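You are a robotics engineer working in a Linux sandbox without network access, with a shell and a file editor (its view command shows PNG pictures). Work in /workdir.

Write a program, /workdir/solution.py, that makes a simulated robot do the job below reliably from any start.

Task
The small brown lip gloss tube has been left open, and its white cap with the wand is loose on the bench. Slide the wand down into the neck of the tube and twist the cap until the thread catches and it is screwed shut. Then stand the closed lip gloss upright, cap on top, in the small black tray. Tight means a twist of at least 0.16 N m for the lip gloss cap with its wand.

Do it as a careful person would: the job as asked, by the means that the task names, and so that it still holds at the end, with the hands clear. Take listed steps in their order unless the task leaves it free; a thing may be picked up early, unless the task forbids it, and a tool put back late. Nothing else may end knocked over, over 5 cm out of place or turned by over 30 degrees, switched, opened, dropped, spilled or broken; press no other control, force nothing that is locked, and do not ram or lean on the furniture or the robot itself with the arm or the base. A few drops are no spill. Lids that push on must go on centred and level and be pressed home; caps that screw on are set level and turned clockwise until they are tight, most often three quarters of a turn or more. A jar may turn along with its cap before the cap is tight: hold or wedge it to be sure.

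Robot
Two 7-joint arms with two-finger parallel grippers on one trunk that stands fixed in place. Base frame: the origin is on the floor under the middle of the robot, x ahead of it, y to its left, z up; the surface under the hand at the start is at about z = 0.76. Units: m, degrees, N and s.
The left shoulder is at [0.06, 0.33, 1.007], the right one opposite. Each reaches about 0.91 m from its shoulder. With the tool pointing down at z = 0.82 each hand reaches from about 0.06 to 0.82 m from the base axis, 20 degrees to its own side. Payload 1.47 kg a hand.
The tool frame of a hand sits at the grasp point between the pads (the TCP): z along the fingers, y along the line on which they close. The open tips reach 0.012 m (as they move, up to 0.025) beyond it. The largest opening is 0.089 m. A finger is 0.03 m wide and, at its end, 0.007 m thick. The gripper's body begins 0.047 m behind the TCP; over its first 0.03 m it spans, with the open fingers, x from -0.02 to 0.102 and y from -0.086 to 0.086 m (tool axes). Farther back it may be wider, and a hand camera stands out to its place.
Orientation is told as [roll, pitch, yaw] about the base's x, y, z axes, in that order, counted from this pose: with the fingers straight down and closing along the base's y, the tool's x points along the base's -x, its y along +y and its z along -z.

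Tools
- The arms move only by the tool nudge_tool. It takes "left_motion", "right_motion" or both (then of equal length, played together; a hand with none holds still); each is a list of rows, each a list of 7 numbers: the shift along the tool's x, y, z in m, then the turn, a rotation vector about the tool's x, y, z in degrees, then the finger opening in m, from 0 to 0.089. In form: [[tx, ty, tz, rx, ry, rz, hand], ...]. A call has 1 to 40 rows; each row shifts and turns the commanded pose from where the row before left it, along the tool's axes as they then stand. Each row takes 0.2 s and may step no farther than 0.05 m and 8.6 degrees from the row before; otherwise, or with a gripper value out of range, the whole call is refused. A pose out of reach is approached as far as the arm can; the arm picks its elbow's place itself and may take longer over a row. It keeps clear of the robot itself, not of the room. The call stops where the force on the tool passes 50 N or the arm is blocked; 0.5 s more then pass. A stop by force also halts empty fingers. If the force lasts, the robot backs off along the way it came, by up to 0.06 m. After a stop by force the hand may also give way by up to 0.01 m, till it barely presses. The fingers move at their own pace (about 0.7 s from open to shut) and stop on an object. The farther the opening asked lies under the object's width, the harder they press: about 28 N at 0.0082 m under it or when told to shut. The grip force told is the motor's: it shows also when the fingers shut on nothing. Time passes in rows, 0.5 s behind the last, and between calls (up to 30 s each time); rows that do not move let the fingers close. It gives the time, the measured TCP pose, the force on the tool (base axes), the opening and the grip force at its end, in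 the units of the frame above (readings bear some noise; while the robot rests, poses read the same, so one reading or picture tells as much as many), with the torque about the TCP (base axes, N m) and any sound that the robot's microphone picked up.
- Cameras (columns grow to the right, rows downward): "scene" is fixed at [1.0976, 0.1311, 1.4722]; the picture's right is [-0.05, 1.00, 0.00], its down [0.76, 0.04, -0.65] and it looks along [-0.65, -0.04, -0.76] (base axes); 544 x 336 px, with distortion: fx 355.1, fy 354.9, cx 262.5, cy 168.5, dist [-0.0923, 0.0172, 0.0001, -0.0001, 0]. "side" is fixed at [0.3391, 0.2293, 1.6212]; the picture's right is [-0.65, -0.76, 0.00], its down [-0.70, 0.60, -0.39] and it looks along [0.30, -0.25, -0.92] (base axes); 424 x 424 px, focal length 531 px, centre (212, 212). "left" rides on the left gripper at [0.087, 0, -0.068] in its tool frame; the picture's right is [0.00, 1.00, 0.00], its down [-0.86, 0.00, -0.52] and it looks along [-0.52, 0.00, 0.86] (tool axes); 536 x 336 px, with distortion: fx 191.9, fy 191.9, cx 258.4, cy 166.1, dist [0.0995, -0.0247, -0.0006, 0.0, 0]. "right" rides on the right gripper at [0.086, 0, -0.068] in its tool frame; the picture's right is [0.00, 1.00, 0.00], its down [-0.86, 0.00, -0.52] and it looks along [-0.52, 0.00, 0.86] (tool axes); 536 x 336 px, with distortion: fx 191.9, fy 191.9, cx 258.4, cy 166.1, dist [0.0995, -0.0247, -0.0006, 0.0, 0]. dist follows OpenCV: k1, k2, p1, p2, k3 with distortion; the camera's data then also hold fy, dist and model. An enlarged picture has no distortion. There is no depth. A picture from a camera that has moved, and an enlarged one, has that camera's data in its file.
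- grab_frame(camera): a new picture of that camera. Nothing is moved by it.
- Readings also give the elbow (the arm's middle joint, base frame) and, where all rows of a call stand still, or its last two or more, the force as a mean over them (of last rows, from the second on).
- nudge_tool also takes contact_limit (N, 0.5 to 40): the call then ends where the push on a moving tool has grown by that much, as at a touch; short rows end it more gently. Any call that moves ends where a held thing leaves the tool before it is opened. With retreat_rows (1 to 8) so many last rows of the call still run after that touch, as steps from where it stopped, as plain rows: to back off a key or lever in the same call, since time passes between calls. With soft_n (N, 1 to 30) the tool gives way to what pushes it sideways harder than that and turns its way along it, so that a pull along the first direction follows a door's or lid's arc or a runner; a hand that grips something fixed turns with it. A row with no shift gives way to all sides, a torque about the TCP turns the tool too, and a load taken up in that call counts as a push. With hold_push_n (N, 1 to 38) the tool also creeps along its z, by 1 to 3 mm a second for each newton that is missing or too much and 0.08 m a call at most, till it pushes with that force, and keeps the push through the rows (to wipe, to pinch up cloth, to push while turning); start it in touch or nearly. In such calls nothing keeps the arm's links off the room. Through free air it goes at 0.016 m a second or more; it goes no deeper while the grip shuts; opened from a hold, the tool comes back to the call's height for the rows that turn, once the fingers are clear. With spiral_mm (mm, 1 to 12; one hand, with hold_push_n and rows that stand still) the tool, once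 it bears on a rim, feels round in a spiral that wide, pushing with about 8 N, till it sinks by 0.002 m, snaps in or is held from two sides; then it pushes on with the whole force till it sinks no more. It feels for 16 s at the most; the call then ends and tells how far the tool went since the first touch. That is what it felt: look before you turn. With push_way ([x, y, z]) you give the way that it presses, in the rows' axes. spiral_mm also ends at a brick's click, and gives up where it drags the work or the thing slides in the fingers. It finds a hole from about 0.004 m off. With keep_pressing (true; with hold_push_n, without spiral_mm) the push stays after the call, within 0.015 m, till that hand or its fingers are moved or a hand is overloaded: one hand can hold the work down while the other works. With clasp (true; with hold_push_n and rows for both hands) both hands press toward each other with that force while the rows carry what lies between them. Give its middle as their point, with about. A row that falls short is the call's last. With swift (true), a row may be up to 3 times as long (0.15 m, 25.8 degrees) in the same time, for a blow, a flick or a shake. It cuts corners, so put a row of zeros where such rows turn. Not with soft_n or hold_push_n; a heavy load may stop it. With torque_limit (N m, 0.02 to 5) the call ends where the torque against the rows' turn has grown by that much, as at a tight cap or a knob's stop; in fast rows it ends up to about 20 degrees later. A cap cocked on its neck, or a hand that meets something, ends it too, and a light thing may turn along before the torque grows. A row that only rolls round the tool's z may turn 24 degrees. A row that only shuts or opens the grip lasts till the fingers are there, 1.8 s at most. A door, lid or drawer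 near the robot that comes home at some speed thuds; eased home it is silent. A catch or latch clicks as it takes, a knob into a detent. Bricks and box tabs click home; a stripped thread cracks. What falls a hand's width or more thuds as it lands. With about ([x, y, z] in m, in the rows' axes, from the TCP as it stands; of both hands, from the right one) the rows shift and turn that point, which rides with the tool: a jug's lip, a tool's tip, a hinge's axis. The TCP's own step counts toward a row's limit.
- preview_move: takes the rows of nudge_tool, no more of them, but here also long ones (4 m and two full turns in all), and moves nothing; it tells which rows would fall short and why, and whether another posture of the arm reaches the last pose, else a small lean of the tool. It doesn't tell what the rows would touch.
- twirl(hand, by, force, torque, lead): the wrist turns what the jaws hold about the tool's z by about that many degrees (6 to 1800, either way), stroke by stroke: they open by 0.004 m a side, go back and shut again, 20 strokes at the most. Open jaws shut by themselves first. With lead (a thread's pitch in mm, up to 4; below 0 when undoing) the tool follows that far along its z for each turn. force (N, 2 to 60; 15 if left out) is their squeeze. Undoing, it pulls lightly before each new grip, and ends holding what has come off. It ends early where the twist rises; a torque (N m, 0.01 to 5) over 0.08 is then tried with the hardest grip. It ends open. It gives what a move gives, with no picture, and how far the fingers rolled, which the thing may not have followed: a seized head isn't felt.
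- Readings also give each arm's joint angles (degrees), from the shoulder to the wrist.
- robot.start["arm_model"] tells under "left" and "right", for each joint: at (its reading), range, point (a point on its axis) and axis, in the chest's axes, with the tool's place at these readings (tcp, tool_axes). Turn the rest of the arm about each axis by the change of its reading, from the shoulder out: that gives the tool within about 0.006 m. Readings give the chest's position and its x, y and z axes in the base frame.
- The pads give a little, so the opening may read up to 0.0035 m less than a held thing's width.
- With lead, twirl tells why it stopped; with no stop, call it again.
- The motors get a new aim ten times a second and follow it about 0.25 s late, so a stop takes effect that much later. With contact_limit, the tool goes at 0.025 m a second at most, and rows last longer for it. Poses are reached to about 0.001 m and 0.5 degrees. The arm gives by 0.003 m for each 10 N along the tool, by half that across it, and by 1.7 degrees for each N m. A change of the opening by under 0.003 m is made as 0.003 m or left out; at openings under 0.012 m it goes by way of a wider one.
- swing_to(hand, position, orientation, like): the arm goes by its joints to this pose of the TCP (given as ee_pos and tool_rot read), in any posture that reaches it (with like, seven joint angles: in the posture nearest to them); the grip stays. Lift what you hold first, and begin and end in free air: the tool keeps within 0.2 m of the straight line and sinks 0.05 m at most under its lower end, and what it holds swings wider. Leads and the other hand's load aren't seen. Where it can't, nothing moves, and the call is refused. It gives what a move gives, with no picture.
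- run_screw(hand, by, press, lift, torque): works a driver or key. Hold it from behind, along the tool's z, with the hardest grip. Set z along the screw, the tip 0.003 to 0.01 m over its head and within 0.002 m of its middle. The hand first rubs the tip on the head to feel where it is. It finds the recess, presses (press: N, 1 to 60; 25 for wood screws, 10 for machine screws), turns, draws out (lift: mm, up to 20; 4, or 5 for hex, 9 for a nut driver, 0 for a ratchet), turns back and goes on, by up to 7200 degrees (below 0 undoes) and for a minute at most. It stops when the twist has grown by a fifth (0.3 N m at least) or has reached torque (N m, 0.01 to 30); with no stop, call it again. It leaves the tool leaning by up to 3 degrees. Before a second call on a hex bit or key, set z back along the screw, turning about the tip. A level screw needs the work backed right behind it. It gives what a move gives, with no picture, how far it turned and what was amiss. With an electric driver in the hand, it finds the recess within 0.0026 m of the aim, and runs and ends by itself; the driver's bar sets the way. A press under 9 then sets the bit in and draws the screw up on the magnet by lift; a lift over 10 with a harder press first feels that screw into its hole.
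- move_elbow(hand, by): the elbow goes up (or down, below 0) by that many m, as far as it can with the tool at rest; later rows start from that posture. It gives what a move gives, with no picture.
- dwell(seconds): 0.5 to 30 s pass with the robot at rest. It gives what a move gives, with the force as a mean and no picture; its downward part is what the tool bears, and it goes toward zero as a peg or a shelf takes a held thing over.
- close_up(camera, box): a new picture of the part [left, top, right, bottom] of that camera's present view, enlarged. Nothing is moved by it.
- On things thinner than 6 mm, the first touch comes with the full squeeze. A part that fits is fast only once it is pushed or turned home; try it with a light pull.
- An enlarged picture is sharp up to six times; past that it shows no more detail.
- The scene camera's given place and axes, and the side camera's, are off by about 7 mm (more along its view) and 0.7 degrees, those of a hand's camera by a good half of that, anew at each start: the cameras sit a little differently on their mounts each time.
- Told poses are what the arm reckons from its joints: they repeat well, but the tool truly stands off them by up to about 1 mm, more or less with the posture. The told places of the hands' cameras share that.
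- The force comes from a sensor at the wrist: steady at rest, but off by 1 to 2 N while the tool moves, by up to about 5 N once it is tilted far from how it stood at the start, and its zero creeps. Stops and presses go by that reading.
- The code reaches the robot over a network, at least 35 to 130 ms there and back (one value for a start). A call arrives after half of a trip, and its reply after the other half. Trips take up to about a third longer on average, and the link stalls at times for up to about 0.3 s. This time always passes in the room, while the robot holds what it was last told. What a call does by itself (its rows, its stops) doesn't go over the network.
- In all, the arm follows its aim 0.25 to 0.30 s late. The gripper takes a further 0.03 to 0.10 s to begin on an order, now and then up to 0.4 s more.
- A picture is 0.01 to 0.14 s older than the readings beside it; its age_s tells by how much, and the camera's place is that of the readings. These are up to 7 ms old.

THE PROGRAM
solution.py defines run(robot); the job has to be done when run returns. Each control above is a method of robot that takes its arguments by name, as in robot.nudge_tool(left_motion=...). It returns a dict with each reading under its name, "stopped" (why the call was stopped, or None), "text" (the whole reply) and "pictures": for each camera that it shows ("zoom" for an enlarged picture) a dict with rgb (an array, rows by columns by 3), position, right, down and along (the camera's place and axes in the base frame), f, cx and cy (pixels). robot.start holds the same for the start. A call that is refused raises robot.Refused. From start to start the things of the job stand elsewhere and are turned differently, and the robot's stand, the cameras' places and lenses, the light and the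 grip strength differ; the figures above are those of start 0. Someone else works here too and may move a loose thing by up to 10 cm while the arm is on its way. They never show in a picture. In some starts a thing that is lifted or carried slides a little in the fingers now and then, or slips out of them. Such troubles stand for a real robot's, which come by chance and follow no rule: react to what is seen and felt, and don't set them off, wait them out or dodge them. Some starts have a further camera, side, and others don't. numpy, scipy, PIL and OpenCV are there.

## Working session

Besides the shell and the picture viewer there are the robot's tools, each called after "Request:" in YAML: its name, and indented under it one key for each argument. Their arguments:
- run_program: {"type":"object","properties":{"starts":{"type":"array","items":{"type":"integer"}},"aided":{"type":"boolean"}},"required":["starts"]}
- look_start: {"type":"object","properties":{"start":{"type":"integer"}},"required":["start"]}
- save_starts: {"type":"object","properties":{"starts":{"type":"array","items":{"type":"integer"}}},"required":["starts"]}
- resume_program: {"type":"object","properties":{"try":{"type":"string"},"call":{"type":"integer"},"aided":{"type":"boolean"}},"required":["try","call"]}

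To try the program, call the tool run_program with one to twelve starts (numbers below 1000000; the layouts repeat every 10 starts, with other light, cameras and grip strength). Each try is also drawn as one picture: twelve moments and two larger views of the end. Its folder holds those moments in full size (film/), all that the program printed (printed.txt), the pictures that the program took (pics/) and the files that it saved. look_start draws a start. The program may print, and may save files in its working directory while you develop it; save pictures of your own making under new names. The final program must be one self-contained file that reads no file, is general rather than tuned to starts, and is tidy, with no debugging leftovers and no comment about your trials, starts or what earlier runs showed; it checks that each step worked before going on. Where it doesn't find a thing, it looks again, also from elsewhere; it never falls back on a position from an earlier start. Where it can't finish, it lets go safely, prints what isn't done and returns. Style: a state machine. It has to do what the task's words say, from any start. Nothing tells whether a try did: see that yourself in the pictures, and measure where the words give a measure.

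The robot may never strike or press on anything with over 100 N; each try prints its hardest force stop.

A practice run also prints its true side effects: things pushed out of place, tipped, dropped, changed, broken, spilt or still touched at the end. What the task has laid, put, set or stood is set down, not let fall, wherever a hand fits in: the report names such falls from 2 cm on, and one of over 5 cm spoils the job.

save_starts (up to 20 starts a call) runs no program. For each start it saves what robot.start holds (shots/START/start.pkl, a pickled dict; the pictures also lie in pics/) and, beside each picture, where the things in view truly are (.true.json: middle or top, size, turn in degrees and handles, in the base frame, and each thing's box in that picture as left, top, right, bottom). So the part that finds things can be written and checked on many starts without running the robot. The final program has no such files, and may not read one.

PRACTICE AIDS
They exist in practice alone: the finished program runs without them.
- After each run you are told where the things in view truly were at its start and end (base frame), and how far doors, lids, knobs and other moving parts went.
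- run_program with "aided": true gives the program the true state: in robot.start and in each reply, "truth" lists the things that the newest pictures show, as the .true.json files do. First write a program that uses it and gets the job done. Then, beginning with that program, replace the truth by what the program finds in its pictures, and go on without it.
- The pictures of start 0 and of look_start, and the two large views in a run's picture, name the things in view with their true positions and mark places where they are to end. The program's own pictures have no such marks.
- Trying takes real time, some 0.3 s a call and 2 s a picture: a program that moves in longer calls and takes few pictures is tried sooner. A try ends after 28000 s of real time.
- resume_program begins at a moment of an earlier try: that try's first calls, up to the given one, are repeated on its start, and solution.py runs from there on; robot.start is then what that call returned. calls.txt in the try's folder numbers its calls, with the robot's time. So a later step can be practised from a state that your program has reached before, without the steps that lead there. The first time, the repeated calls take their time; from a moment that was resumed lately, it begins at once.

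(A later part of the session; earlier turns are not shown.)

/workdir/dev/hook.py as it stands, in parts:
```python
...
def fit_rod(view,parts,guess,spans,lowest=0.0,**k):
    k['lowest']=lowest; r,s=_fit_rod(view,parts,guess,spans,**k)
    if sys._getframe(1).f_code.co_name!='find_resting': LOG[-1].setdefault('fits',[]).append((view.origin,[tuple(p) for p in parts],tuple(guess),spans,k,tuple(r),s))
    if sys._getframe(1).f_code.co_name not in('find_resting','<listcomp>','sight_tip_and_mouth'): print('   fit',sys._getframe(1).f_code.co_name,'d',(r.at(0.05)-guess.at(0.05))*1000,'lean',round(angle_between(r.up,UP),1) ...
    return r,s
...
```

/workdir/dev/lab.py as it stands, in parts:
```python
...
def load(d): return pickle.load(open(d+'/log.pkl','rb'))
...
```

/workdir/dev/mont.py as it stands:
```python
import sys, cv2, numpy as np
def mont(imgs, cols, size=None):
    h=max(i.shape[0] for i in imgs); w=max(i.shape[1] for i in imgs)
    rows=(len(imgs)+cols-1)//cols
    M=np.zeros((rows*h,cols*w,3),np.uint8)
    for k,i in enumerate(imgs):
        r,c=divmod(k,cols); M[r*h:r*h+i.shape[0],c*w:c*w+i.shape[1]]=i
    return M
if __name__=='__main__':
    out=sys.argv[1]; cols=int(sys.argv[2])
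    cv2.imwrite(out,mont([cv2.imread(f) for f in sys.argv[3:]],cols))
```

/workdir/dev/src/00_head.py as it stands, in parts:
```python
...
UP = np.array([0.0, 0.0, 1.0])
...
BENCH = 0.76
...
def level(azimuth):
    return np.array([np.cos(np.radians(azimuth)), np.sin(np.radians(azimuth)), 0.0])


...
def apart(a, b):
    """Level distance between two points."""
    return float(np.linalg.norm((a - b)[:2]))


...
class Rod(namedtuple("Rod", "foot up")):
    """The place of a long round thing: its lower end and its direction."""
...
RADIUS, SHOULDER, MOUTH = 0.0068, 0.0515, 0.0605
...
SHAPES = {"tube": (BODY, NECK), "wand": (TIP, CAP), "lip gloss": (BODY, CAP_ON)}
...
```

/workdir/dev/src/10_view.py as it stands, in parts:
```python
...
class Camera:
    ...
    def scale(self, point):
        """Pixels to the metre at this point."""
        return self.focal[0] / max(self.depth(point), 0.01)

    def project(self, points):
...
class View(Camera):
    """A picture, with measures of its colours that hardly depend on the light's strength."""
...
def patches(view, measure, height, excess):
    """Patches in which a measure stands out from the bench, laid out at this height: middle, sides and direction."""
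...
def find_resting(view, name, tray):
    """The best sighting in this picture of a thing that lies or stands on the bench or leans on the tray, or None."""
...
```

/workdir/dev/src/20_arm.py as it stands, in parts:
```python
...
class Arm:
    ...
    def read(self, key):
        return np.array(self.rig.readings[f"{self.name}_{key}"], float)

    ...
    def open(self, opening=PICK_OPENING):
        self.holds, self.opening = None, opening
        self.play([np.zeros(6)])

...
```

```bash
cd /workdir && sed -n '301,$p' dev/src/30_job.py
```

```text
    def locate_tray(self):
        """Find the tray; True if it still is where it was last seen."""
        if self.tray is not None:
            for camera in self.rig.cameras:
                seen = find_tray(self.rig.look(camera, box_around(self.tray, [0.12, 0.12, 0.0])))
                if seen and apart(seen.middle, self.tray) < 0.015:
                    return True
        self.tray = self.search("tray", find_tray).middle
        return False

    def look_at(self, arm, seen, room):
        """See a thing again with a hand's camera."""
        again = find_resting(self.rig.look(arm.name, box_around(seen.middle, [room, room, RADIUS])), seen.name, self.tray)
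        if again is None:
            raise Trouble(f"the {seen.name} is no longer where it was seen")
        return again

    def look_closer(self, arm, seen):
        """Bring a hand near a thing, until two looks in a row agree."""
        arm.open()
        for _ in range(4):
            inward, distance = arm.side * arm.bearing(seen.middle), apart(seen.middle, arm.shoulder)
            if seen.posture == "standing":
                arm.travel(arm.spot(inward, max(distance - 0.13, 0.36), 0.92), CARRY_DIP)
            else:
                arm.travel(arm.spot(inward, min(distance, 0.66), 0.95), 90.0, arm.along(seen))
            before, seen = seen, self.look_at(arm, seen, 0.13)
            if seen.agrees(before, 0.02):
                return seen
        raise Trouble(f"the looks at the {seen.name} do not agree")

    # Taking things up and laying them down

    def take(self, arm, names):
        """Find one of these things and take it up: with this hand and fit for the work, where it lies well for that."""
        for each in (self.capper, self.holder):
            self.stand_by(each)
        seen = self.search(names[-1], lambda view: next(filter(None, (find_resting(view, n, self.tray) for n in names)), None))
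        standing = seen.posture == "standing"
        taker = self.capper if standing and self.cap == "tight" else arm
        if apart(seen.middle, taker.shoulder) > (STANDING_REACH if standing else PICK_REACH):
            taker = min(self.capper, self.holder, key=lambda each: apart(seen.middle, each.shoulder))
        if taker.holds:
            self.lay_down(taker)
        seen = self.look_closer(taker, seen)
        if seen.posture == "standing":
            self.take_standing(taker, seen.name, seen.rod)
            taker.well_held = taker is self.capper and self.cap == "tight"
        elif apart(seen.middle, taker.shoulder) < PICK_REACH + 0.005 and apart(seen.middle, self.tray) > 2 * TRAY_HALF:
            self.pick(taker, seen)
            taker.well_held = taker is arm
        else:
            self.grab(taker, seen)
            taker.well_held = False
        taker.move(at_height(taker.aim[0], 0.9))

    def pick(self, arm, seen):
        """Take a lying thing from above with the tool's x along it, looking again on the way down."""
        arm.move(seen.middle + 0.063 * UP, arm.along(seen))
        arm.calibrate()
        seen = self.look_at(arm, seen, 0.075)
        arm.move(seen.middle + 0.058 * UP, arm.along(seen), within=0.001)
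        if arm.feel(seen.middle + PICK_DEPTH * UP, limit=8.0, step=0.005):
            raise Trouble(f"the {arm.name} hand met something beside the {seen.name}")
        last = self.look_at(arm, seen, 0.06)
        if last.posture != "lying" or not last.agrees(seen, 0.008):
            raise Trouble(f"the {seen.name} has shifted")
        position, rot = arm.pose
        middle = last.middle - (last.middle - position) @ rot[:, 1] * rot[:, 1]
        arm.grasp(seen.name, Rod(middle - GRIP_HEIGHT[seen.name] * rot[:, 0], rot[:, 0]))

    def grab(self, arm, seen):
        """Take an ill placed thing anyhow: with the fingers close together, and leaning outward if it lies far."""
        way = seen.rod.up * np.sign(seen.rod.up @ (seen.middle - arm.shoulder))
        dip = 90.0 if apart(seen.middle, arm.shoulder) < PICK_REACH else 72.0
        low = seen.middle - PICK_DEPTH * pointing(azimuth_of(way), dip)[:, 2]
        arm.open(0.026)
        arm.move(arm.aim[0], azimuth_of(way))
        arm.move(low + 0.06 * UP, azimuth_of(way), dip)
        if arm.feel(low, limit=3.0, step=0.003):
            arm.move(arm.aim[0] + 0.002 * UP)
        arm.grasp(seen.name, Rod(seen.middle, way))

    def take_standing(self, arm, name, rod):
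        """Take an upright thing near its top, with the fingers leaning so that they reach far."""
        middle = rod.at(SHAPES[name][-1].high - 0.014)
        fingers = pointing(arm.bearing(middle), CARRY_DIP)[:, 2]
        arm.open(0.035)
        arm.travel(middle - 0.07 * fingers, CARRY_DIP)
        arm.move(middle - 0.008 * fingers, within=0.001)
        arm.grasp(name, rod)

    def lay_down(self, arm):
        """Lay what a hand holds on a free part of the bench that both hands reach."""
        taken = [self.tray]
        for camera in self.rig.cameras:
            if camera != arm.name:
                view = self.rig.look(camera, np.vstack([box_around(spot, [0.1, 0.1, 0.0]) for spot in SPARE_SPOTS]))
                taken += [middle for middle, _, _ in patches(view, "red", BENCH + RADIUS, 0.13)]
        spot = max(SPARE_SPOTS, key=lambda spot: min(0.13, *(apart(spot, point) for point in taken)))
        arm.travel(at_height(spot, 0.92), 90.0, 0.0)
        arm.move(at_height(spot, 0.84), 0.0, np.clip(arm.upright_dip + 90.0, 80.0, 105.0))
        arm.feel(at_height(spot, BENCH + 0.018), limit=2.0, step=0.002)
        arm.open()
        self.stand_by(arm)

    # Measuring what is held

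    def sight_tube(self):
        """Measure how the tube sits in the holder's hand, and note whether its mouth is open."""
        holder, guess = self.holder, self.holder.held
        views = [self.rig.look(arm.name, box_around(guess.at(0.055), [0.02, 0.02, 0.035])) for arm in (holder, self.capper)]
        parts, spans = (BODY, NECK, HOLE), [0.014, 0.003, 0.0001]
        own, shares = fit_rod(views[0], parts, guess, spans, holder.covered)
        if self.capper.holds or (self.cap != "tight" and shares.min() > 0.6):
            self.cap = "off"
        if self.cap != "off":
            parts = (BODY, CAP_IN_HAND)
            own, shares = fit_rod(views[0], parts, guess, spans, holder.covered)
        other, more = fit_rod(views[1], parts, own, [0.012, 0.012, 0.005], holder.covered)
        if min(shares.mean(), more.mean()) < 0.5:
            raise Trouble("the tube is not to be made out in the hand")
        holder.load = cross_bearings(views, (own, other), MOUTH).seen_from(holder.pose)
        return holder.held

    def sight_tip_and_mouth(self):
        """Measure the tube and the wand in the same two pictures, so that the cameras' errors cancel."""
        holder, capper = self.holder, self.capper
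        tube, wand = holder.held, capper.held
        views = [self.rig.look(holder.name, np.vstack([box_around(tube.at(0.04), 0.008), box_around(wand.at(0.035), 0.01)])),
                 self.rig.look(capper.name, np.vstack([box_around(tube.at(0.05), 0.01), box_around(wand.at(0.015), 0.008)]))]
        tubes = [fit_rod(view, (BODY, NECK, HOLE), tube, spans, holder.covered + 0.002)
                 for view, spans in zip(views, ([0.012, 0.003, 0.0001], [0.012, 0.006, 0.0001]))]
        wands = [fit_rod(view, (TIP, STEM), wand, spans)
                 for view, spans in zip(views, ([0.01, 0.015, 0.006], [0.015, 0.003, 0.0001]))]
        if min(shares[2] for _, shares in tubes) < 0.6 or min(shares[0] for _, shares in wands) < 0.6:
            raise Trouble("the wand's tip and the tube's mouth are not both to be seen")
        tube = cross_bearings(views, [rod for rod, _ in tubes], MOUTH)
        wand = cross_bearings(views, [rod for rod, _ in wands], 0.0)
        holder.load, capper.load = tube.seen_from(holder.pose), wand.seen_from(capper.pose)
        return tube, wand

    def sight_gloss(self):
        """Measure, with the holder's camera, how the lip gloss hangs between the capper's pads."""
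        capper = self.capper
        guess = capper.held
        view = self.rig.look(self.holder.name, box_around(guess.at(0.03), [0.025, 0.025, 0.045]))
        gloss, shares = fit_rod(view, (BODY._replace(high=0.042),), guess, [0.012, 0.014, 0.006],
                                sideways=np.cross(guess.up, capper.pose[1][:, 1]))
        if shares[0] > 0.55:
            capper.load = gloss.seen_from(capper.pose)
        return capper.held

    def rim_by_touch(self):
        """How high on the tube the rim of the held cap is, by the two hands' places."""
        tube = self.holder.held
        return (self.capper.held.at(CAP.low) - tube.foot) @ tube.up

    def rim_by_sight(self):
        """How high on the tube the cap's rim is, by the holder's camera."""
        tube = self.holder.held
        return cap_rim(self.rig.look(self.holder.name, box_around(tube.at(MOUTH), [0.012, 0.012, 0.03])), tube)

    def tighten(self):
        """Give the cap quick strokes with the full grip; returns the greatest twist that the wrist felt."""
        capper, twist = self.capper, 0.0
        for _ in range(10):
            capper.move(capper.aim[0], capper.bearing(WORK) + 36.0, 90.0)
            at_rest = capper.read("wrist_torque")[2]
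            capper.shut()
            stopped = capper.play([[0.0, 0.0, 0.0, 0.0, 0.0, 24.0]] * 3, torque_limit=TIGHT)
            twist = TIGHT if stopped else max(twist, capper.read("wrist_torque")[2] - at_rest)
            capper.open(0.025)
            capper.aim = capper.pose
            if twist >= TIGHT:
                break
        return twist


def run(robot):
    Job(robot).run()
```

Request:
run_program:
  starts: [22,3,20,24]
  aided: true

```text
start 22: the program ran to its end; ended at 409 s after 354 calls; force stops 0; side effects: none; picture: runs/025_start22/film.png
truly, at the start (base frame, m): lip gloss middle [0.59, 0.12, 0.767], turned -90.0 degrees; black make-up tray top [0.73, 0.092, 0.763], turned 177.0 degrees; lip gloss cap with its wand middle [0.609, 0.0, 0.767], turned -90.0 degrees
truly, at the end (base frame, m): lip gloss middle [0.72, 0.064, 0.771], turned -83.0 degrees; black make-up tray top [0.731, 0.091, 0.763], turned 177.0 degrees; make-up tray middle [0.731, 0.091, 0.772], turned 177.0 degrees; lip gloss cap with its wand middle [0.733, 0.066, 0.771], turned 97.0 degrees; slim lipstick cap middle [0.936, 0.057, 0.828], turned 170.0 degrees; lipstick cap middle [0.937, 0.081, 0.816], turned 172.0 degrees; lipstick cap middle [0.938, 0.106, 0.806], turned 174.0 degrees; eye pencil middle [0.919, -0.018, 0.835], turned -89.0 degrees; lipstick cap middle [0.962, 0.102, 0.808], turned 169.0 degrees; lipstick cap middle [0.963, 0.077, 0.814], turned 176.0 degrees; lip crayon middle [0.944, -0.017, 0.827], turned -91.0 degrees; blusher brush middle [0.964, -0.021, 0.833], turned -89.0 degrees; blue lip balm cap middle [0.993, 0.099, 0.804], turned 172.0 degrees; concealer stick cap middle [1.022, 0.075, 0.835],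 turned 172.0 degrees; liner brush middle [0.995, -0.034, 0.847], turned -89.0 degrees; concealer stick middle [1.022, 0.075, 0.804], turned 172.0 degrees
take_tube: the right hand fell 59 mm and 24 degrees short
take_stock: the right hand fell 60 mm and 0 degrees short
take_stock: the right hand fell 31 mm and 0 degrees short
take_stock: the right hand fell 15 mm and 0 degrees short
put_by: the tube slipped out of the left hand
size_up: the tube slipped out of the right hand
    tighten (0.16, ('e wrist rose to the torque asked for', 354.0), ': the torque grew by the amount asked; the', 1, (27.8, 28.0))
set_down: the lip gloss slipped out of the left hand
take_tube: the left hand shut to 0.0 mm
take_tube: the left hand shut to 0.0 mm
take_stock: the left hand fell 285 mm and 14 degrees short
take_stock: the left hand fell 278 mm and 15 degrees short
take_stock: the left hand fell 271 mm and 15 degrees short
give_up: the left hand fell 264 mm and 15 degrees short
Not done: the lip gloss is not seen to stand in the tray.

start 3: the program ran to its end; ended at 347 s after 305 calls; force stops 0; side effects: none; picture: runs/025_start3/film.png
truly, at the start (base frame, m): lip gloss middle [0.49, 0.02, 0.767], turned -90.0 degrees; black make-up tray top [0.597, -0.216, 0.763], turned -71.0 degrees; make-up tray middle [0.597, -0.216, 0.772], turned -71.0 degrees; lip gloss cap with its wand middle [0.509, -0.1, 0.767], turned -90.0 degrees; eye pencil middle [0.819, -0.118, 0.835], turned -89.0 degrees; lipstick cap middle [0.838, 0.006, 0.806], turned 174.0 degrees; lipstick cap middle [0.837, -0.019, 0.816], turned 172.0 degrees; slim lipstick cap middle [0.836, -0.043, 0.828], turned 170.0 degrees; lipstick cap middle [0.862, 0.003, 0.808], turned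 169.0 degrees; blusher brush middle [0.864, -0.121, 0.833], turned -89.0 degrees; lipstick cap middle [0.863, -0.023, 0.814], turned 176.0 degrees; liner brush middle [0.895, -0.134, 0.847], turned -89.0 degrees; blue lip balm cap middle [0.893, -0.001, 0.804], turned 172.0 degrees; mini mascara cap with its wand middle [0.887, -0.026, 0.796], turned 172.0 degrees
truly, at the end (base frame, m): lip gloss middle [0.577, -0.067, 0.79], turned -63.0 degrees; black make-up tray top [0.597, -0.216, 0.763], turned -71.0 degrees; make-up tray middle [0.597, -0.216, 0.772], turned -71.0 degrees; lip gloss cap with its wand middle [0.577, -0.067, 0.803], turned 171.0 degrees; side hook middle [0.824, 0.475, 0.815], turned 108.0 degrees; eye pencil middle [0.819, -0.118, 0.835], turned -89.0 degrees; side hook middle [0.851, 0.482, 0.815], turned 108.0 degrees; side hook middle [0.897, 0.5, 0.811], turned -75.0 degrees; plastic tube middle [0.915, 0.486, 0.813], turned 106.0 degrees; rubber mallet middle [0.78, -0.535, 0.789], turned 2.0 degrees; plastic tube middle [0.894, 0.535, 0.813], turned -75.0 degrees; plastic tube middle [0.906, 0.506, 0.802], turned 107.0 degrees; plastic tube middle [0.897, 0.529, 0.802], turned 106.0 degrees; side hook middle [0.91, 0.52, 0.816], turned -168.0 degrees; plastic tube middle [0.904, 0.518, 0.802], turned -76.0 degrees; shelf tray middle [0.929, 0.495, 0.811], turned 16.0 degrees
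take_wand: the tube slipped out of the left hand
take_wand: the tube slipped out of the left hand
insert_wand: the wand's tip and the tube's mouth are not both to be seen
    tighten (0.16, ('e wrist rose to the torque asked for', 354.0), '): the torque grew by the amount asked; th', 1, (27.8, 27.1))
set_down: the lip gloss slipped out of the right hand
take_tube: the lip gloss is no longer where it was seen
take_tube: the lip gloss is no longer where it was seen
take_tube: the lip gloss is no longer where it was seen
take_tube: the lip gloss is no longer where it was seen
take_tube: the lip gloss is no longer where it was seen
take_tube: the lip gloss is no longer where it was seen
Not done: the lip gloss is not seen to stand in the tray.

start 20: the program ran to its end; ended at 227 s after 182 calls; force stops 0; side effects: none; picture: runs/025_start20/film.png
truly, at the start (base frame, m): lip gloss middle [0.59, 0.12, 0.767], turned -90.0 degrees; black make-up tray top [0.779, 0.133, 0.763], turned -101.0 degrees; lip gloss cap with its wand middle [0.609, 0.0, 0.767], turned -90.0 degrees; make-up tray middle [0.779, 0.133, 0.772], turned -101.0 degrees
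truly, at the end (base frame, m): lip gloss middle [0.781, 0.131, 0.794], turned 57.0 degrees; black make-up tray top [0.779, 0.133, 0.763], turned -101.0 degrees; lip gloss cap with its wand middle [0.781, 0.131, 0.807], turned 69.0 degrees; make-up tray middle [0.779, 0.133, 0.772], turned -101.0 degrees; lipstick cap middle [0.938, 0.106, 0.806], turned 174.0 degrees; lipstick cap middle [0.937, 0.081, 0.816], turned 172.0 degrees; slim lipstick cap middle [0.936, 0.057, 0.828], turned 170.0 degrees; eye pencil middle [0.919, -0.018, 0.835], turned -89.0 degrees; lipstick cap middle [0.962, 0.102, 0.808], turned 169.0 degrees; lipstick cap middle [0.963, 0.077, 0.814], turned 176.0 degrees; lip crayon middle [0.944, -0.017, 0.827], turned -91.0 degrees; mini mascara cap with its wand middle [0.987, 0.074, 0.796], turned 172.0 degrees; blue lip balm cap middle [0.993, 0.099, 0.804], turned 172.0 degrees; blusher brush middle [0.964, -0.021, 0.833], turned -89.0 degrees; concealer stick cap middle [1.022, 0.075, 0.835], turned 172.0 degrees; liner brush middle [0.995, -0.034, 0.847], turned -89.0 degrees
take_tube: the tube is no longer where it was seen
    tighten (0.16, (' the strokes slip, at about 0.18 N m', 381.0), ': the torque grew by the amount asked; the', 2, (22.0, 21.9))
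The lip gloss is screwed shut and stands in the tray.

start 24: the program ran to its end; ended at 187 s after 126 calls; force stops 0; side effects: none; picture: runs/025_start24/film.png
truly, at the start (base frame, m): lip gloss middle [0.49, 0.07, 0.767], turned -90.0 degrees; black make-up tray top [0.711, -0.216, 0.763], turned 123.0 degrees; make-up tray middle [0.711, -0.216, 0.772], turned 123.0 degrees; lip gloss cap with its wand middle [0.509, -0.05, 0.767], turned -90.0 degrees; eye pencil middle [0.819, -0.068, 0.835], turned -89.0 degrees; lip crayon middle [0.844, -0.067, 0.827], turned -91.0 degrees; blusher brush middle [0.864, -0.071, 0.833], turned -89.0 degrees; liner brush middle [0.895, -0.084, 0.847], turned -89.0 degrees; slim lipstick cap middle [0.836, 0.007, 0.828], turned 170.0 degrees; lipstick cap middle [0.837, 0.031, 0.816], turned 172.0 degrees; lipstick cap middle [0.838, 0.056, 0.806], turned 174.0 degrees; rubber mallet middle [0.78, -0.485, 0.789], turned 2.0 degrees
truly, at the end (base frame, m): lip gloss middle [0.714, -0.224, 0.794], turned -7.0 degrees; black make-up tray top [0.711, -0.216, 0.763], turned 123.0 degrees; lip gloss cap with its wand middle [0.714, -0.224, 0.807], turned 101.0 degrees; make-up tray middle [0.711, -0.216, 0.772], turned 123.0 degrees; eye pencil middle [0.819, -0.068, 0.835], turned -89.0 degrees; lip crayon middle [0.844, -0.067, 0.827], turned -91.0 degrees; blusher brush middle [0.864, -0.071, 0.833], turned -89.0 degrees; liner brush middle [0.895, -0.084, 0.847], turned -89.0 degrees; slim lipstick cap middle [0.836, 0.007, 0.828], turned 170.0 degrees; lipstick cap middle [0.837, 0.031, 0.816], turned 172.0 degrees; lipstick cap middle [0.838, 0.056, 0.806], turned 174.0 degrees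; slim lipstick middle [0.836, 0.007, 0.8], turned 170.0 degrees; lipstick cap middle [0.862, 0.053, 0.808], turned 169.0 degrees; lipstick cap middle [0.863, 0.027, 0.814], turned 176.0 degrees; rubber mallet middle [0.78, -0.485, 0.789], turned 2.0 degrees; eyebrow brush middle [0.956, -0.083, 0.825], turned -95.0 degrees
    tighten (0.16, ('e wrist rose to the torque asked for', 341.0), '): the torque grew by the amount asked; th', 1, (28.0, 28.1))
The lip gloss is screwed shut and stands in the tray.
```

```bash
cd /workdir && cat runs/025_start22/trace.txt | cut -c1-220; echo ======; cat runs/025_start3/trace.txt | cut -c1-220
```

```text
[0s pic0] get_ready l[36, -26, -16, 126, -7, 79, -157] r[83, -17, -50, 113, -13, 78, -142]
[10s pic12] take_tube l[11, 0, -11, 108, 0, 57, 0] r[13, 0, -13, 108, 0, 57, 0]
    look_closer ('tube', 'lying', array([602.45, 123.05, 766.8 ]))
   ! ['right hand out of reach, approached as far as the arm can: row 2 (row 2: the arm is stretched; short by 0.014 m and 5.0 degrees)']
   ! ['right hand out of reach, approached as far as the arm can: row 1 (row 1: the arm is stretched; short by 0.015 m and 6.0 degrees)']
   ! ['right hand out of reach, approached as far as the arm can: row 1 (row 1: the arm is stretched; short by 0.014 m and 6.0 degrees)']
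take_tube: the right hand fell 59 mm and 24 degrees short
[26s pic17] take_stock l[11, 0, -11, 108, 0, 57, 0] r[38, 76, 15, 20, -14, 85, -145]
   ! ['right hand out of reach, approached as far as the arm can: row 1 (row 1: the arm is stretched; short by 0.012 m and 0.0 degrees)']
   ! ['right hand out of reach, approached as far as the arm can: row 1 (row 1: the arm is stretched; short by 0.01 m and 0.0 degrees)']
   ! ['right hand out of reach, approached as far as the arm can: row 1 (row 1: the arm is stretched; short by 0.012 m and 0.0 degrees)']
take_stock: the right hand fell 60 mm and 0 degrees short
[34s pic17] take_stock l[11, 0, -11, 108, 0, 57, 0] r[39, 72, 8, 21, -8, 87, -146]
   ! ['right hand out of reach, approached as far as the arm can: row 2 (row 2: the arm is stretched; short by 0.02 m and 0.0 degrees)']
   ! ['right hand out of reach, approached as far as the arm can: row 1 (row 1: the arm is stretched; short by 0.015 m and 0.0 degrees)']
   ! ['right hand out of reach, approached as far as the arm can: row 1 (row 1: the arm is stretched; short by 0.013 m and 0.0 degrees)']
take_stock: the right hand fell 31 mm and 0 degrees short
[42s pic17] take_stock l[11, 0, -11, 108, 0, 57, -1] r[39, 70, 8, 21, -8, 89, -146]
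   ! ['right hand out of reach, approached as far as the arm can: row 1 (row 1: the arm is stretched; short by 0.008 m and 0.0 degrees)']
   ! ['right hand out of reach, approached as far as the arm can: row 1 (row 1: the arm is stretched; short by 0.018 m and 0.0 degrees)']
   ! ['right hand out of reach, approached as far as the arm can: row 1 (row 1: the arm is stretched; short by 0.015 m and 0.0 degrees)']
take_stock: the right hand fell 15 mm and 0 degrees short
[50s pic17] take_stock l[11, 0, -11, 108, 0, 57, 0] r[40, 67, 3, 23, -3, 89, -147]
[63s pic17] take_tube l[11, 0, -11, 108, 0, 57, -1] r[18, 0, -18, 108, 0, 57, 0]
    look_closer ('tube', 'lying', array([646.19, 213.  , 766.8 ]))
[82s pic33] put_by l[8, 28, 5, 90, -3, 62, -126] r[18, 0, -18, 108, 0, 57, 0]
put_by: the tube slipped out of the left hand
[88s pic36] take_stock l[39, 15, -11, 106, 3, 59, 27] r[18, 0, -18, 108, 0, 57, 0]
[99s pic36] take_tube l[22, 0, -22, 108, 0, 57, 0] r[18, 0, -18, 108, 0, 57, 0]
    look_closer ('tube', 'lying', array([511.46,  73.74, 766.8 ]))
[114s pic42] take_wand l[22, 0, -22, 108, 0, 57, 0] r[40, 30, 3, 88, -2, 62, 47]
    look_closer ('wand', 'lying', array([583.02,   0.64, 766.8 ]))
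[140s pic59] size_up l[28, 32, 5, 84, -3, 64, -146] r[33, 40, -38, 140, 3, -82, 23]
size_up: the tube slipped out of the right hand
[154s pic59] take_stock l[-26, 31, 36, 152, -43, -76, -11] r[42, 46, -32, 130, -25, -92, 24]
[166s pic59] take_tube l[-28, 38, 31, 140, -2, -83, -18] r[-15, 0, 15, 108, 0, 57, 0]
    look_closer ('tube', 'standing', array([ 598.57, -107.92,  806.5 ]))
[181s pic73] put_by l[-28, 38, 31, 140, -2, -83, -18] r[35, 13, -18, 137, -26, -16, 24]
[202s pic76] take_tube l[-28, 38, 31, 140, -2, -83, -18] r[-25, 0, 25, 107, 0, 57, 0]
    look_closer ('tube', 'lying', array([500.96,   0.52, 766.8 ]))
[220s pic92] size_up l[-28, 38, 31, 140, -2, -83, -18] r[3, 24, 39, 103, -17, 59, 49]
   fit sight_tube d [ 0.51 -0.38 -0.5 ] lean 0.0 [1. 1. 1.]
   fit sight_tube d [-2.26 -1.91  1.52] lean 1.4 [1. 1. 1.]
[233s pic94] insert_wand l[-26, 30, 36, 152, -43, -76, -10] r[-11, 48, 30, 129, -44, -70, -10]
   tip-mouth [-0.82 -1.5  20.67] lean 1.6 0.1
   tip-mouth [ 0.43  0.98 12.55] lean 1.8 0.1
   tip-mouth [0.25 1.   7.77] lean 1.9 0.1
   tip-mouth [-0.49 -0.62  5.34] lean 1.9 0.2
   tip-mouth [ 0.67 -0.05  5.11] lean 1.9 0.2
    rim_by_touch 59.8
    rim_by_touch 54.1
[255s pic104] screw_shut l[-18, 34, 36, 144, -37, -72, -11] r[-11, 48, 30, 129, -44, -70, -10]
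    rim_by_sight 54.3
    tighten (0.16, ('e wrist rose to the torque asked for', 354.0), ': the torque grew by the amount asked; the', 1, (27.8, 28.0))
    rim_by_sight 51.1
[316s pic106] take_over l[43, 29, -15, 66, 7, 86, -4] r[-11, 48, 30, 129, -44, -70, -11]
[325s pic106] set_down l[48, 5, -13, 130, 10, 0, -8] r[-16, 43, 26, 140, -50, -76, -11]
set_down: the lip gloss slipped out of the left hand
[327s pic106] take_stock l[30, 23, -7, 110, 20, 2, -16] r[-16, 43, 26, 140, -50, -76, -11]
[344s pic106] take_tube l[30, 0, -30, 108, 0, 57, 0] r[34, 0, -34, 108, 0, 57, 0]
    look_closer ('lip gloss', 'leaning', array([713.59,  60.48, 766.8 ]))
take_tube: the left hand shut to 0.0 mm
[359s pic109] take_stock l[29, 62, -14, 48, 13, 71, 24] r[34, 0, -34, 108, 0, 57, 0]
   ! ['left hand out of reach, approached as far as the arm can: row 1 (row 1: the arm is stretched; short by 0.004 m and 0.0 degrees)']
[375s pic109] take_tube l[43, 0, -43, 108, 1, 58, 0] r[34, 0, -34, 108, 0, 57, 0]
    look_closer ('lip gloss', 'leaning', array([715.01,  61.17, 766.8 ]))
take_tube: the left hand shut to 0.0 mm
[391s pic112] take_stock l[33, 64, -25, 47, 24, 73, 20] r[34, 0, -34, 108, 0, 57, 0]
   ! ['left hand out of reach, approached as far as the arm can: row 2 (row 2: joint 4 at its end (1 is at the shoulder); short by 0.019 m and 1.0 degrees)']
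   ! ['left hand out of reach, approached as far as the arm can: row 1 (row 1: joint 4 at its end (1 is at the shoulder); short by 0.022 m and 1.0 degrees)']
   ! ['left hand out of reach, approached as far as the arm can: row 1 (row 1: joint 4 at its end (1 is at the shoulder); short by 0.022 m and 1.0 degrees)']
take_stock: the left hand fell 285 mm and 14 degrees short
[398s pic112] take_stock l[18, 78, -29, -5, 29, 104, 26] r[34, 0, -34, 108, 0, 57, 0]
   ! ['left hand out of reach, approached as far as the arm can: row 1 (row 1: joint 4 at its end (1 is at the shoulder); short by 0.021 m and 1.0 degrees)']
   ! ['left hand out of reach, approached as far as the arm can: row 1 (row 1: joint 4 at its end (1 is at the shoulder); short by 0.021 m and 1.0 degrees)']
   ! ['left hand out of reach, approached as far as the arm can: row 1 (row 1: joint 4 at its end (1 is at the shoulder); short by 0.021 m and 1.0 degrees)']
take_stock: the left hand fell 278 mm and 15 degrees short
[402s pic112] take_stock l[18, 78, -29, -5, 28, 105, 25] r[34, 0, -34, 108, 0, 57, 0]
   ! ['left hand out of reach, approached as far as the arm can: row 1 (row 1: joint 4 at its end (1 is at the shoulder); short by 0.021 m and 1.0 degrees)']
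   ! ['left hand out of reach, approached as far as the arm can: row 1 (row 1: joint 4 at its end (1 is at the shoulder); short by 0.021 m and 1.0 degrees)']
   ! ['left hand out of reach, approached as far as the arm can: row 1 (row 1: joint 4 at its end (1 is at the shoulder); short by 0.022 m and 1.0 degrees)']
take_stock: the left hand fell 271 mm and 15 degrees short
[406s pic112] give_up l[17, 77, -29, -5, 28, 106, 24] r[34, 0, -34, 108, 0, 57, 0]
   ! ['left hand out of reach, approached as far as the arm can: row 1 (row 1: joint 4 at its end (1 is at the shoulder); short by 0.022 m and 1.0 degrees)']
   ! ['left hand out of reach, approached as far as the arm can: row 1 (row 1: joint 4 at its end (1 is at the shoulder); short by 0.022 m and 1.0 degrees)']
   ! ['left hand out of reach, approached as far as the arm can: row 1 (row 1: joint 4 at its end (1 is at the shoulder); short by 0.022 m and 2.0 degrees)']
give_up: the left hand fell 264 mm and 15 degrees short
Not done: the lip gloss is not seen to stand in the tray.
======
[0s pic0] get_ready l[9, 5, 11, 110, -1, 65, -160] r[-82, 28, 98, 112, -29, 75, -155]
[10s pic12] take_tube l[2, 0, -2, 108, 0, 57, 0] r[-7, 0, 7, 108, 0, 57, 0]
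    look_closer ('tube', 'lying', array([500.63,  16.51, 766.8 ]))
[30s pic18] take_wand l[15, 18, 22, 107, -8, 57, -139] r[-7, 0, 7, 108, 0, 57, 0]
take_wand: the tube slipped out of the left hand
[35s pic18] take_stock l[28, 17, 8, 107, -3, 56, -22] r[-7, 0, 7, 108, 0, 57, 0]
[46s pic18] take_tube l[9, 0, -9, 108, 0, 57, 0] r[-7, 0, 7, 108, 0, 57, 0]
    look_closer ('tube', 'lying', array([512.68,  65.17, 766.8 ]))
[60s pic24] take_wand l[22, 15, 9, 110, -3, 56, -62] r[-7, 0, 7, 108, 0, 57, 0]
take_wand: the tube slipped out of the left hand
[63s pic24] take_stock l[27, 15, 3, 110, -1, 55, -6] r[-7, 0, 7, 108, 0, 57, 0]
[74s pic24] take_tube l[11, 0, -11, 107, 0, 58, 0] r[-7, 0, 7, 108, 0, 57, 0]
    look_closer ('tube', 'lying', array([491.23, 125.58, 766.8 ]))
[91s pic30] take_wand l[25, 6, 0, 122, 0, 52, 161] r[-7, 0, 7, 108, 0, 57, 0]
    look_closer ('wand', 'lying', array([ 489.18, -105.51,  766.8 ]))
[120s pic54] size_up l[32, 40, -37, 140, 2, -83, 22] r[7, 8, 22, 120, -3, 53, -149]
   fit sight_tube d [-1.32 -1.05  0.83] lean 0.3 [1. 1. 1.]
   fit sight_tube d [ 0.64 -0.5  -1.  ] lean 0.7 [1. 1. 1.]
[134s pic56] insert_wand l[42, 49, -30, 123, -30, -92, 25] r[34, 29, -25, 148, -38, -93, 13]
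   tip-mouth [ 1.82  1.41 20.01] lean 0.9 0.8
   tip-mouth [-0.47 -0.86 12.38] lean 1.1 0.4
insert_wand: the wand's tip and the tube's mouth are not both to be seen
[139s pic62] take_stock l[42, 49, -30, 124, -30, -92, 25] r[38, 25, -23, 132, -33, -76, 21]
[145s pic62] size_up l[42, 49, -30, 124, -30, -92, 25] r[26, 37, -29, 140, 2, -82, 17]
   fit sight_tube d [-0.39 -0.3  -0.08] lean 0.1 [1. 1. 1.]
   fit sight_tube d [-0.46  0.37 -0.06] lean 0.3 [1. 1. 1.]
[149s pic64] insert_wand l[42, 49, -29, 123, -30, -93, 25] r[35, 29, -27, 148, -38, -93, 13]
   tip-mouth [ 0.6   3.19 17.81] lean 0.1 3.0
   tip-mouth [ 0.44 -0.98 12.18] lean 0.2 0.1
   tip-mouth [0.09 0.06 7.26] lean 0.4 0.5
    rim_by_touch 59.9
    rim_by_touch 54.3
[167s pic70] screw_shut l[42, 50, -29, 123, -30, -93, 24] r[38, 28, -25, 141, -33, -84, 16]
    rim_by_sight 54.3
    tighten (0.16, ('e wrist rose to the torque asked for', 354.0), '): the torque grew by the amount asked; th', 1, (27.8, 27.1))
    rim_by_sight 51.1
[218s pic72] take_over l[42, 50, -29, 123, -30, -93, 24] r[19, 29, 21, 66, -10, 86, 6]
[227s pic72] set_down l[22, 42, -13, 135, -42, -94, 9] r[13, 5, 18, 130, -12, 0, 10]
set_down: the lip gloss slipped out of the right hand
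[229s pic72] take_stock l[22, 42, -13, 135, -42, -94, 9] r[8, -1, 13, 140, -9, -5, 8]
[244s pic72] take_tube l[4, 0, -4, 107, 0, 58, 0] r[0, 0, 0, 108, 0, 57, 0]
take_tube: the lip gloss is no longer where it was seen
[251s pic75] take_stock l[4, 0, -4, 107, 0, 58, 0] r[38, -13, -7, 164, 16, -16, -13]
[262s pic75] take_tube l[4, 0, -4, 107, 0, 58, 0] r[-4, 0, 4, 108, 0, 56, 0]
take_tube: the lip gloss is no longer where it was seen
[270s pic78] take_stock l[4, 0, -4, 107, 0, 58, 0] r[34, -13, -4, 164, 11, -16, -9]
[281s pic78] take_tube l[4, 0, -4, 107, 0, 58, 0] r[-3, 0, 3, 108, 0, 57, 0]
take_tube: the lip gloss is no longer where it was seen
[288s pic81] take_stock l[4, 0, -4, 107, 0, 58, 0] r[39, -13, -8, 164, 16, -16, -13]
[298s pic81] take_tube l[4, 0, -4, 107, 0, 58, 0] r[-6, 0, 6, 108, 0, 57, 0]
take_tube: the lip gloss is no longer where it was seen
[305s pic84] take_stock l[4, 0, -4, 107, 0, 58, 0] r[35, -13, -5, 164, 12, -16, -10]
[316s pic84] take_tube l[4, 0, -4, 107, 0, 58, 0] r[-3, 0, 3, 108, 0, 57, 0]
take_tube: the lip gloss is no longer where it was seen
[323s pic87] take_stock l[4, 0, -4, 107, 0, 58, 0] r[39, -13, -8, 164, 14, -16, -12]
[334s pic87] take_tube l[4, 0, -4, 107, 0, 58, 0] r[-4, 0, 4, 108, 0, 57, 0]
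take_tube: the lip gloss is no longer where it was seen
[342s pic98] give_up l[4, 0, -4, 107, 0, 58, 0] r[35, -12, -4, 164, 12, -17, -9]
Not done: the lip gloss is not seen to stand in the tray.
```

View /workdir/runs/025_start22/film.png

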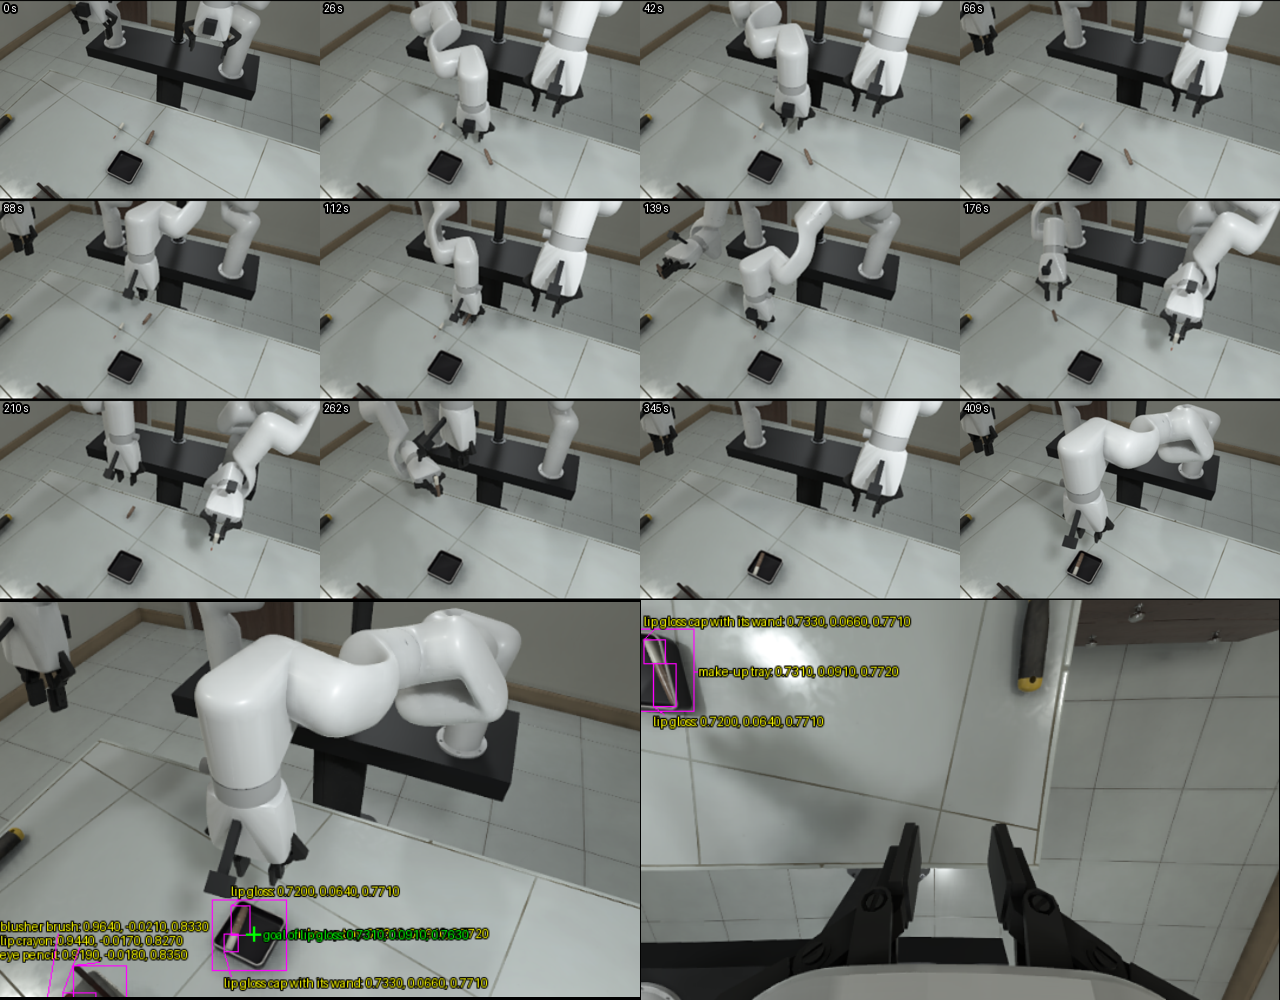

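```bash
cd /workdir && cat dev/show.py dev/lab.py dev/dump.py; python3 dev/show.py 3 0.8 025_start3:72,73,74,60,61,97 ; tail -n +1 runs/025_start3/calls.txt | sed -n '20,30p' | cut -c1-200
```

```text
import sys,pickle,cv2,numpy as np
sys.path.insert(0,'dev')
from mont import mont
# show.py cols scale run:i,j,k ...
ims=[]
for a in sys.argv[3:]:
    d,idx=a.split(':'); log=pickle.load(open(f'runs/{d}/log.pkl','rb'))
    for i in idx.split(','):
        e=log[int(i)]
        im=np.ascontiguousarray(np.array(e['pic']['rgb'],np.uint8)[...,::-1]); s=float(sys.argv[2])*336/im.shape[0]
        im=cv2.resize(im,None,fx=s,fy=s,interpolation=cv2.INTER_AREA)
        cv2.putText(im,f"{d[-7:]} {i} {e['tag']} {e['cam']}",(4,14),0,0.45,(0,0,255),1); ims.append(im)
cv2.imwrite('dev/m.png',mont(ims,int(sys.argv[1])))
import sys,pickle,glob,cv2,numpy as np
sys.path.insert(0,'dev')
from mont import mont
np.set_printoptions(precision=2,suppress=True,linewidth=200)
for f in sorted(glob.glob('dev/src/[0-2]*.py')): exec(open(f).read(),globals())
TUBE_N='lip gloss'; CAP_N='lip gloss cap with its wand'; TRAY_N='black make-up tray'
def load(d): return pickle.load(open(d+'/log.pkl','rb'))
def pose_of(e,cam=None):
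    cam=cam or e['cam']; r=e['read']
    return np.array(r[cam+'_ee_pos']),Rotation.from_euler('xyz',r[cam+'_tool_rot'],degrees=True).as_matrix()@TOOL_DOWN
def bgr(v): return np.ascontiguousarray(np.clip(v.rgb,0,255).astype(np.uint8)[...,::-1])
def draw(v,edges,im=None):
    im=bgr(v) if im is None else im
    for ed in edges:
        o,f=nearest_edge(v,ed,0.0015)
        for p,q,s,ok in zip(ed.pixels,ed.normals,ed.seen,f&(np.abs(o)<max(0.0008,1.5/ed.scale))):
            if s: cv2.line(im,tuple(p.round().astype(int)),tuple((p+q*4).round().astype(int)),(0,255,0) if ok else (0,0,255))
    return im
import sys,pickle,cv2,glob,numpy as np
sys.path.insert(0,'dev')
from mont import mont
# dump.py 'runs/018*' tag index-list cols scale
ims=[]
for d in sorted(glob.glob(sys.argv[1])):
    log=pickle.load(open(d+'/log.pkl','rb'))
    es=[(i,e) for i,e in enumerate(log) if any(p in e['tag'] for p in sys.argv[2].split(','))]
    if sys.argv[3]!='all': es=[es[int(k)] for k in sys.argv[3].split(',') if -len(es)<=int(k)<len(es)]
    for i,e in es:
        im=np.ascontiguousarray(np.array(e['pic']['rgb'],np.uint8)[...,::-1])
        s=float(sys.argv[5]) if len(sys.argv)>5 else 1
        im=cv2.resize(im,None,fx=s,fy=s,interpolation=cv2.INTER_AREA)
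        cv2.putText(im,f"{d[-7:]} {i} {e['tag']} {e['cam']}",(4,14),0,0.45,(0,0,255),1)
        ims.append(im)
cv2.imwrite('dev/m.png',mont(ims,int(sys.argv[4])))
20 13.7 s close_up
21 14.8 s nudge_tool
22 20.6 s nudge_tool
23 20.6 s close_up
24 22.7 s nudge_tool
25 22.8 s close_up
26 22.9 s close_up
27 23.9 s nudge_tool
28 24.7 s nudge_tool
29 26.9 s nudge_tool
30 27.0 s close_up
```

View /workdir/dev/m.png

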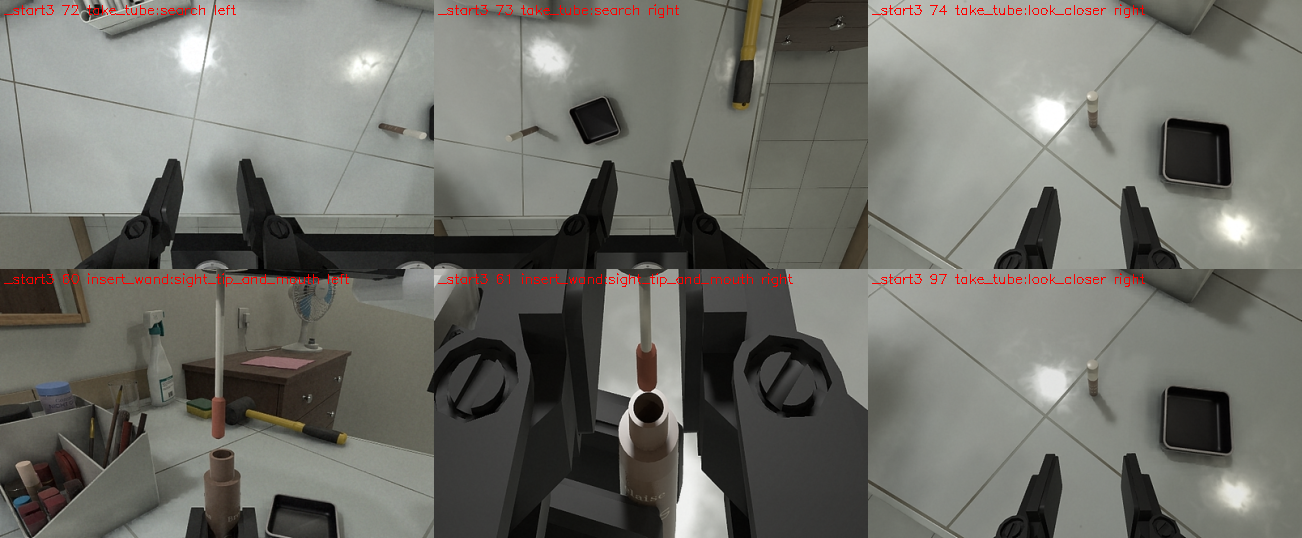

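```bash
cd /workdir && ls dev shots | tr '\n' ' '; python3 - <<'E'
import pickle,numpy as np
np.set_printoptions(precision=3,suppress=True,linewidth=200)
s=pickle.load(open('shots/3/start.pkl','rb'))
m=s['arm_model']['left']
for k in m: print(k,np.array(m[k]))
E
cat > dev/t1.py <<'E'
exec(open('dev/lab.py').read())
log=load('runs/025_start3')
for i in (72,73,74,77,97):
    e=log[i]; v=View(e['pic'])
    print(i,[(m*1000,s*1000) for m,s,a in patches(v,'red',BENCH+RADIUS,0.07) if s[1]>0.012 and apart(m,np.array([.577,-.067,0]))<0.06], find_resting(v,'lip gloss',np.array([.597,-.216,.763])))
    rod,sh=fit_rod(v,SHAPES['lip gloss'],Rod(np.array([.577,-.067,.76]),UP),[0.008,0.008,0.00001],ahead=level(0),sideways=level(90)); print('  ',rod.foot*1000,sh,v.origin)
for i in (59,61):
    for f in log[i]['fits']: print(i,[p[3] for p in f[1]],(f[5][0]-f[2][0])*1000,f[6])
E
python3 dev/t1.py
```

```text
dev: build.sh cams.pkl collect.py dump.py e1.py e10.py e2.py e3.py e4.py e5.py e6.py e7.py e8.py e9.py hook.py lab.py lib0.py m.png m1.png m2.png mont.py old_arm.py shifts.pkl show.py src src_v1  shots: 0 1 10 11 12 13 14 15 16 17 18 19 2 3 4 5 6 7 8 9 at [   9.02    5.05   11.08  109.83   -1.07   65.23 -159.48]
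range [[-175.  175.]
 [-116.  118.]
 [-175.  175.]
 [  -3.  181.]
 [-175.  175.]
 [ -95.  178.]
 [-175.  175.]]
point [[0.06  0.33  0.   ]
 [0.06  0.33  0.   ]
 [0.086 0.326 0.292]
 [0.135 0.308 0.287]
 [0.457 0.189 0.214]
 [0.457 0.189 0.214]
 [0.528 0.162 0.117]]
axis [[ 0.     0.    -1.   ]
 [ 0.157  0.988  0.   ]
 [-0.087  0.014 -0.996]
 [ 0.343  0.939 -0.017]
 [-0.85   0.318  0.419]
 [ 0.35   0.937  0.   ]
 [ 0.    -0.     1.   ]]
slides [False False False False False False False]
tcp [ 0.528  0.162 -0.033]
tool_axes [[-1. -0.  0.]
 [-0.  1.  0.]
 [-0.  0. -1.]]
72 [(array([568.31, -88.26, 766.8 ]), array([12.41, 60.8 ]))] Sighting(name='lip gloss', posture='standing', middle=array([ 0.57, -0.07,  0.82]), rod=Rod(foot=array([ 0.57, -0.07,  0.76]), up=array([-0., -0.,  1.])))
   [571.83 -71.57 760.  ] [1. 1.] [0.67 0.33 1.14]
73 [(array([564.31, -46.4 , 766.8 ]), array([10.95, 37.94]))] Sighting(name='lip gloss', posture='standing', middle=array([ 0.57, -0.06,  0.82]), rod=Rod(foot=array([ 0.57, -0.06,  0.76]), up=array([-0., -0.,  1.])))
   [567.71 -58.18 760.  ] [1. 1.] [ 0.67 -0.33  1.14]
74 [] None
   [568.94 -65.03 760.  ] [1. 1.] [ 0.47 -0.12  1.03]
77 [(array([577.14, -59.47, 766.8 ]), array([ 9.74, 12.38]))] None
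   [568.99 -65.11 760.  ] [1. 1.] [ 0.47 -0.12  1.03]
97 [(array([578.12, -60.63, 766.8 ]), array([ 8.92, 12.11]))] None
   [569.06 -64.84 760.  ] [1. 1.] [ 0.47 -0.12  1.03]
59 ['warm', 'warm', 'shade'] [-0.05 -0.04  0.11] [1. 1. 1.]
59 ['warm', 'warm', 'shade'] [-0.36  0.29  0.39] [0.32 0.   1.  ]
59 ['red', 'either'] [-0.16 -0.12 -0.1 ] [0.97 0.54]
59 ['red', 'either'] [-0.02  0.02  0.94] [1.   0.65]
61 ['warm', 'warm', 'shade'] [-0.08 -0.06  0.02] [1. 1. 1.]
61 ['warm', 'warm', 'shade'] [-0.23  0.17  0.82] [0.32 0.   1.  ]
61 ['red', 'either'] [0.19 0.15 0.12] [0.97 0.61]
61 ['red', 'either'] [ 0.15 -0.11 -5.57] [0.57 0.92]
```

```bash
cd /workdir && cat > dev/t1.py <<'E'
exec(open('dev/lab.py').read())
ims=[]
for d,i,p in (('025_start22',106,(.72,.07,.77)),('025_start22',107,(.72,.07,.77)),('025_start22',108,(.72,.07,.77)),('025_start3',74,(.572,-.066,.79)),('025_start3',73,(.572,-.066,.79)),('025_start22',72,(.598,-.108,.79))):
    e=load('runs/'+d)[i]; v=View(e['pic']); c=v.project(np.array(p)); h=0.075*v.scale(np.array(p))
    M=np.array([[150/h,0,150-150/h*c[0]],[0,150/h,150-150/h*c[1]]])
    rgb=np.array(e['pic']['rgb'],np.uint8)[...,::-1]
    col=[cv2.warpAffine(np.ascontiguousarray(rgb),M,(300,300))]
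    for m,g in (('red',800),('warm',500)):
        a=v.measures[m]; a=np.clip(100+g*(a-np.median(a)),0,255).astype(np.uint8); col.append(cv2.cvtColor(cv2.warpAffine(a,M,(300,300)),cv2.COLOR_GRAY2BGR))
    ims.append(np.vstack(col)); print(rgb.shape,v.scale(np.array(p)))
cv2.imwrite('dev/m.png',cv2.resize(np.hstack(ims),None,fx=0.8,fy=0.8,interpolation=cv2.INTER_AREA))
E
python3 dev/t1.py
```

```text
(332, 536, 3) 591.4864633612821
(332, 536, 3) 593.2294775993975
(332, 536, 3) 1443.9729019885046
(332, 536, 3) 890.55506347823
(332, 536, 3) 553.614541881341
(332, 536, 3) 990.9230371035957
```

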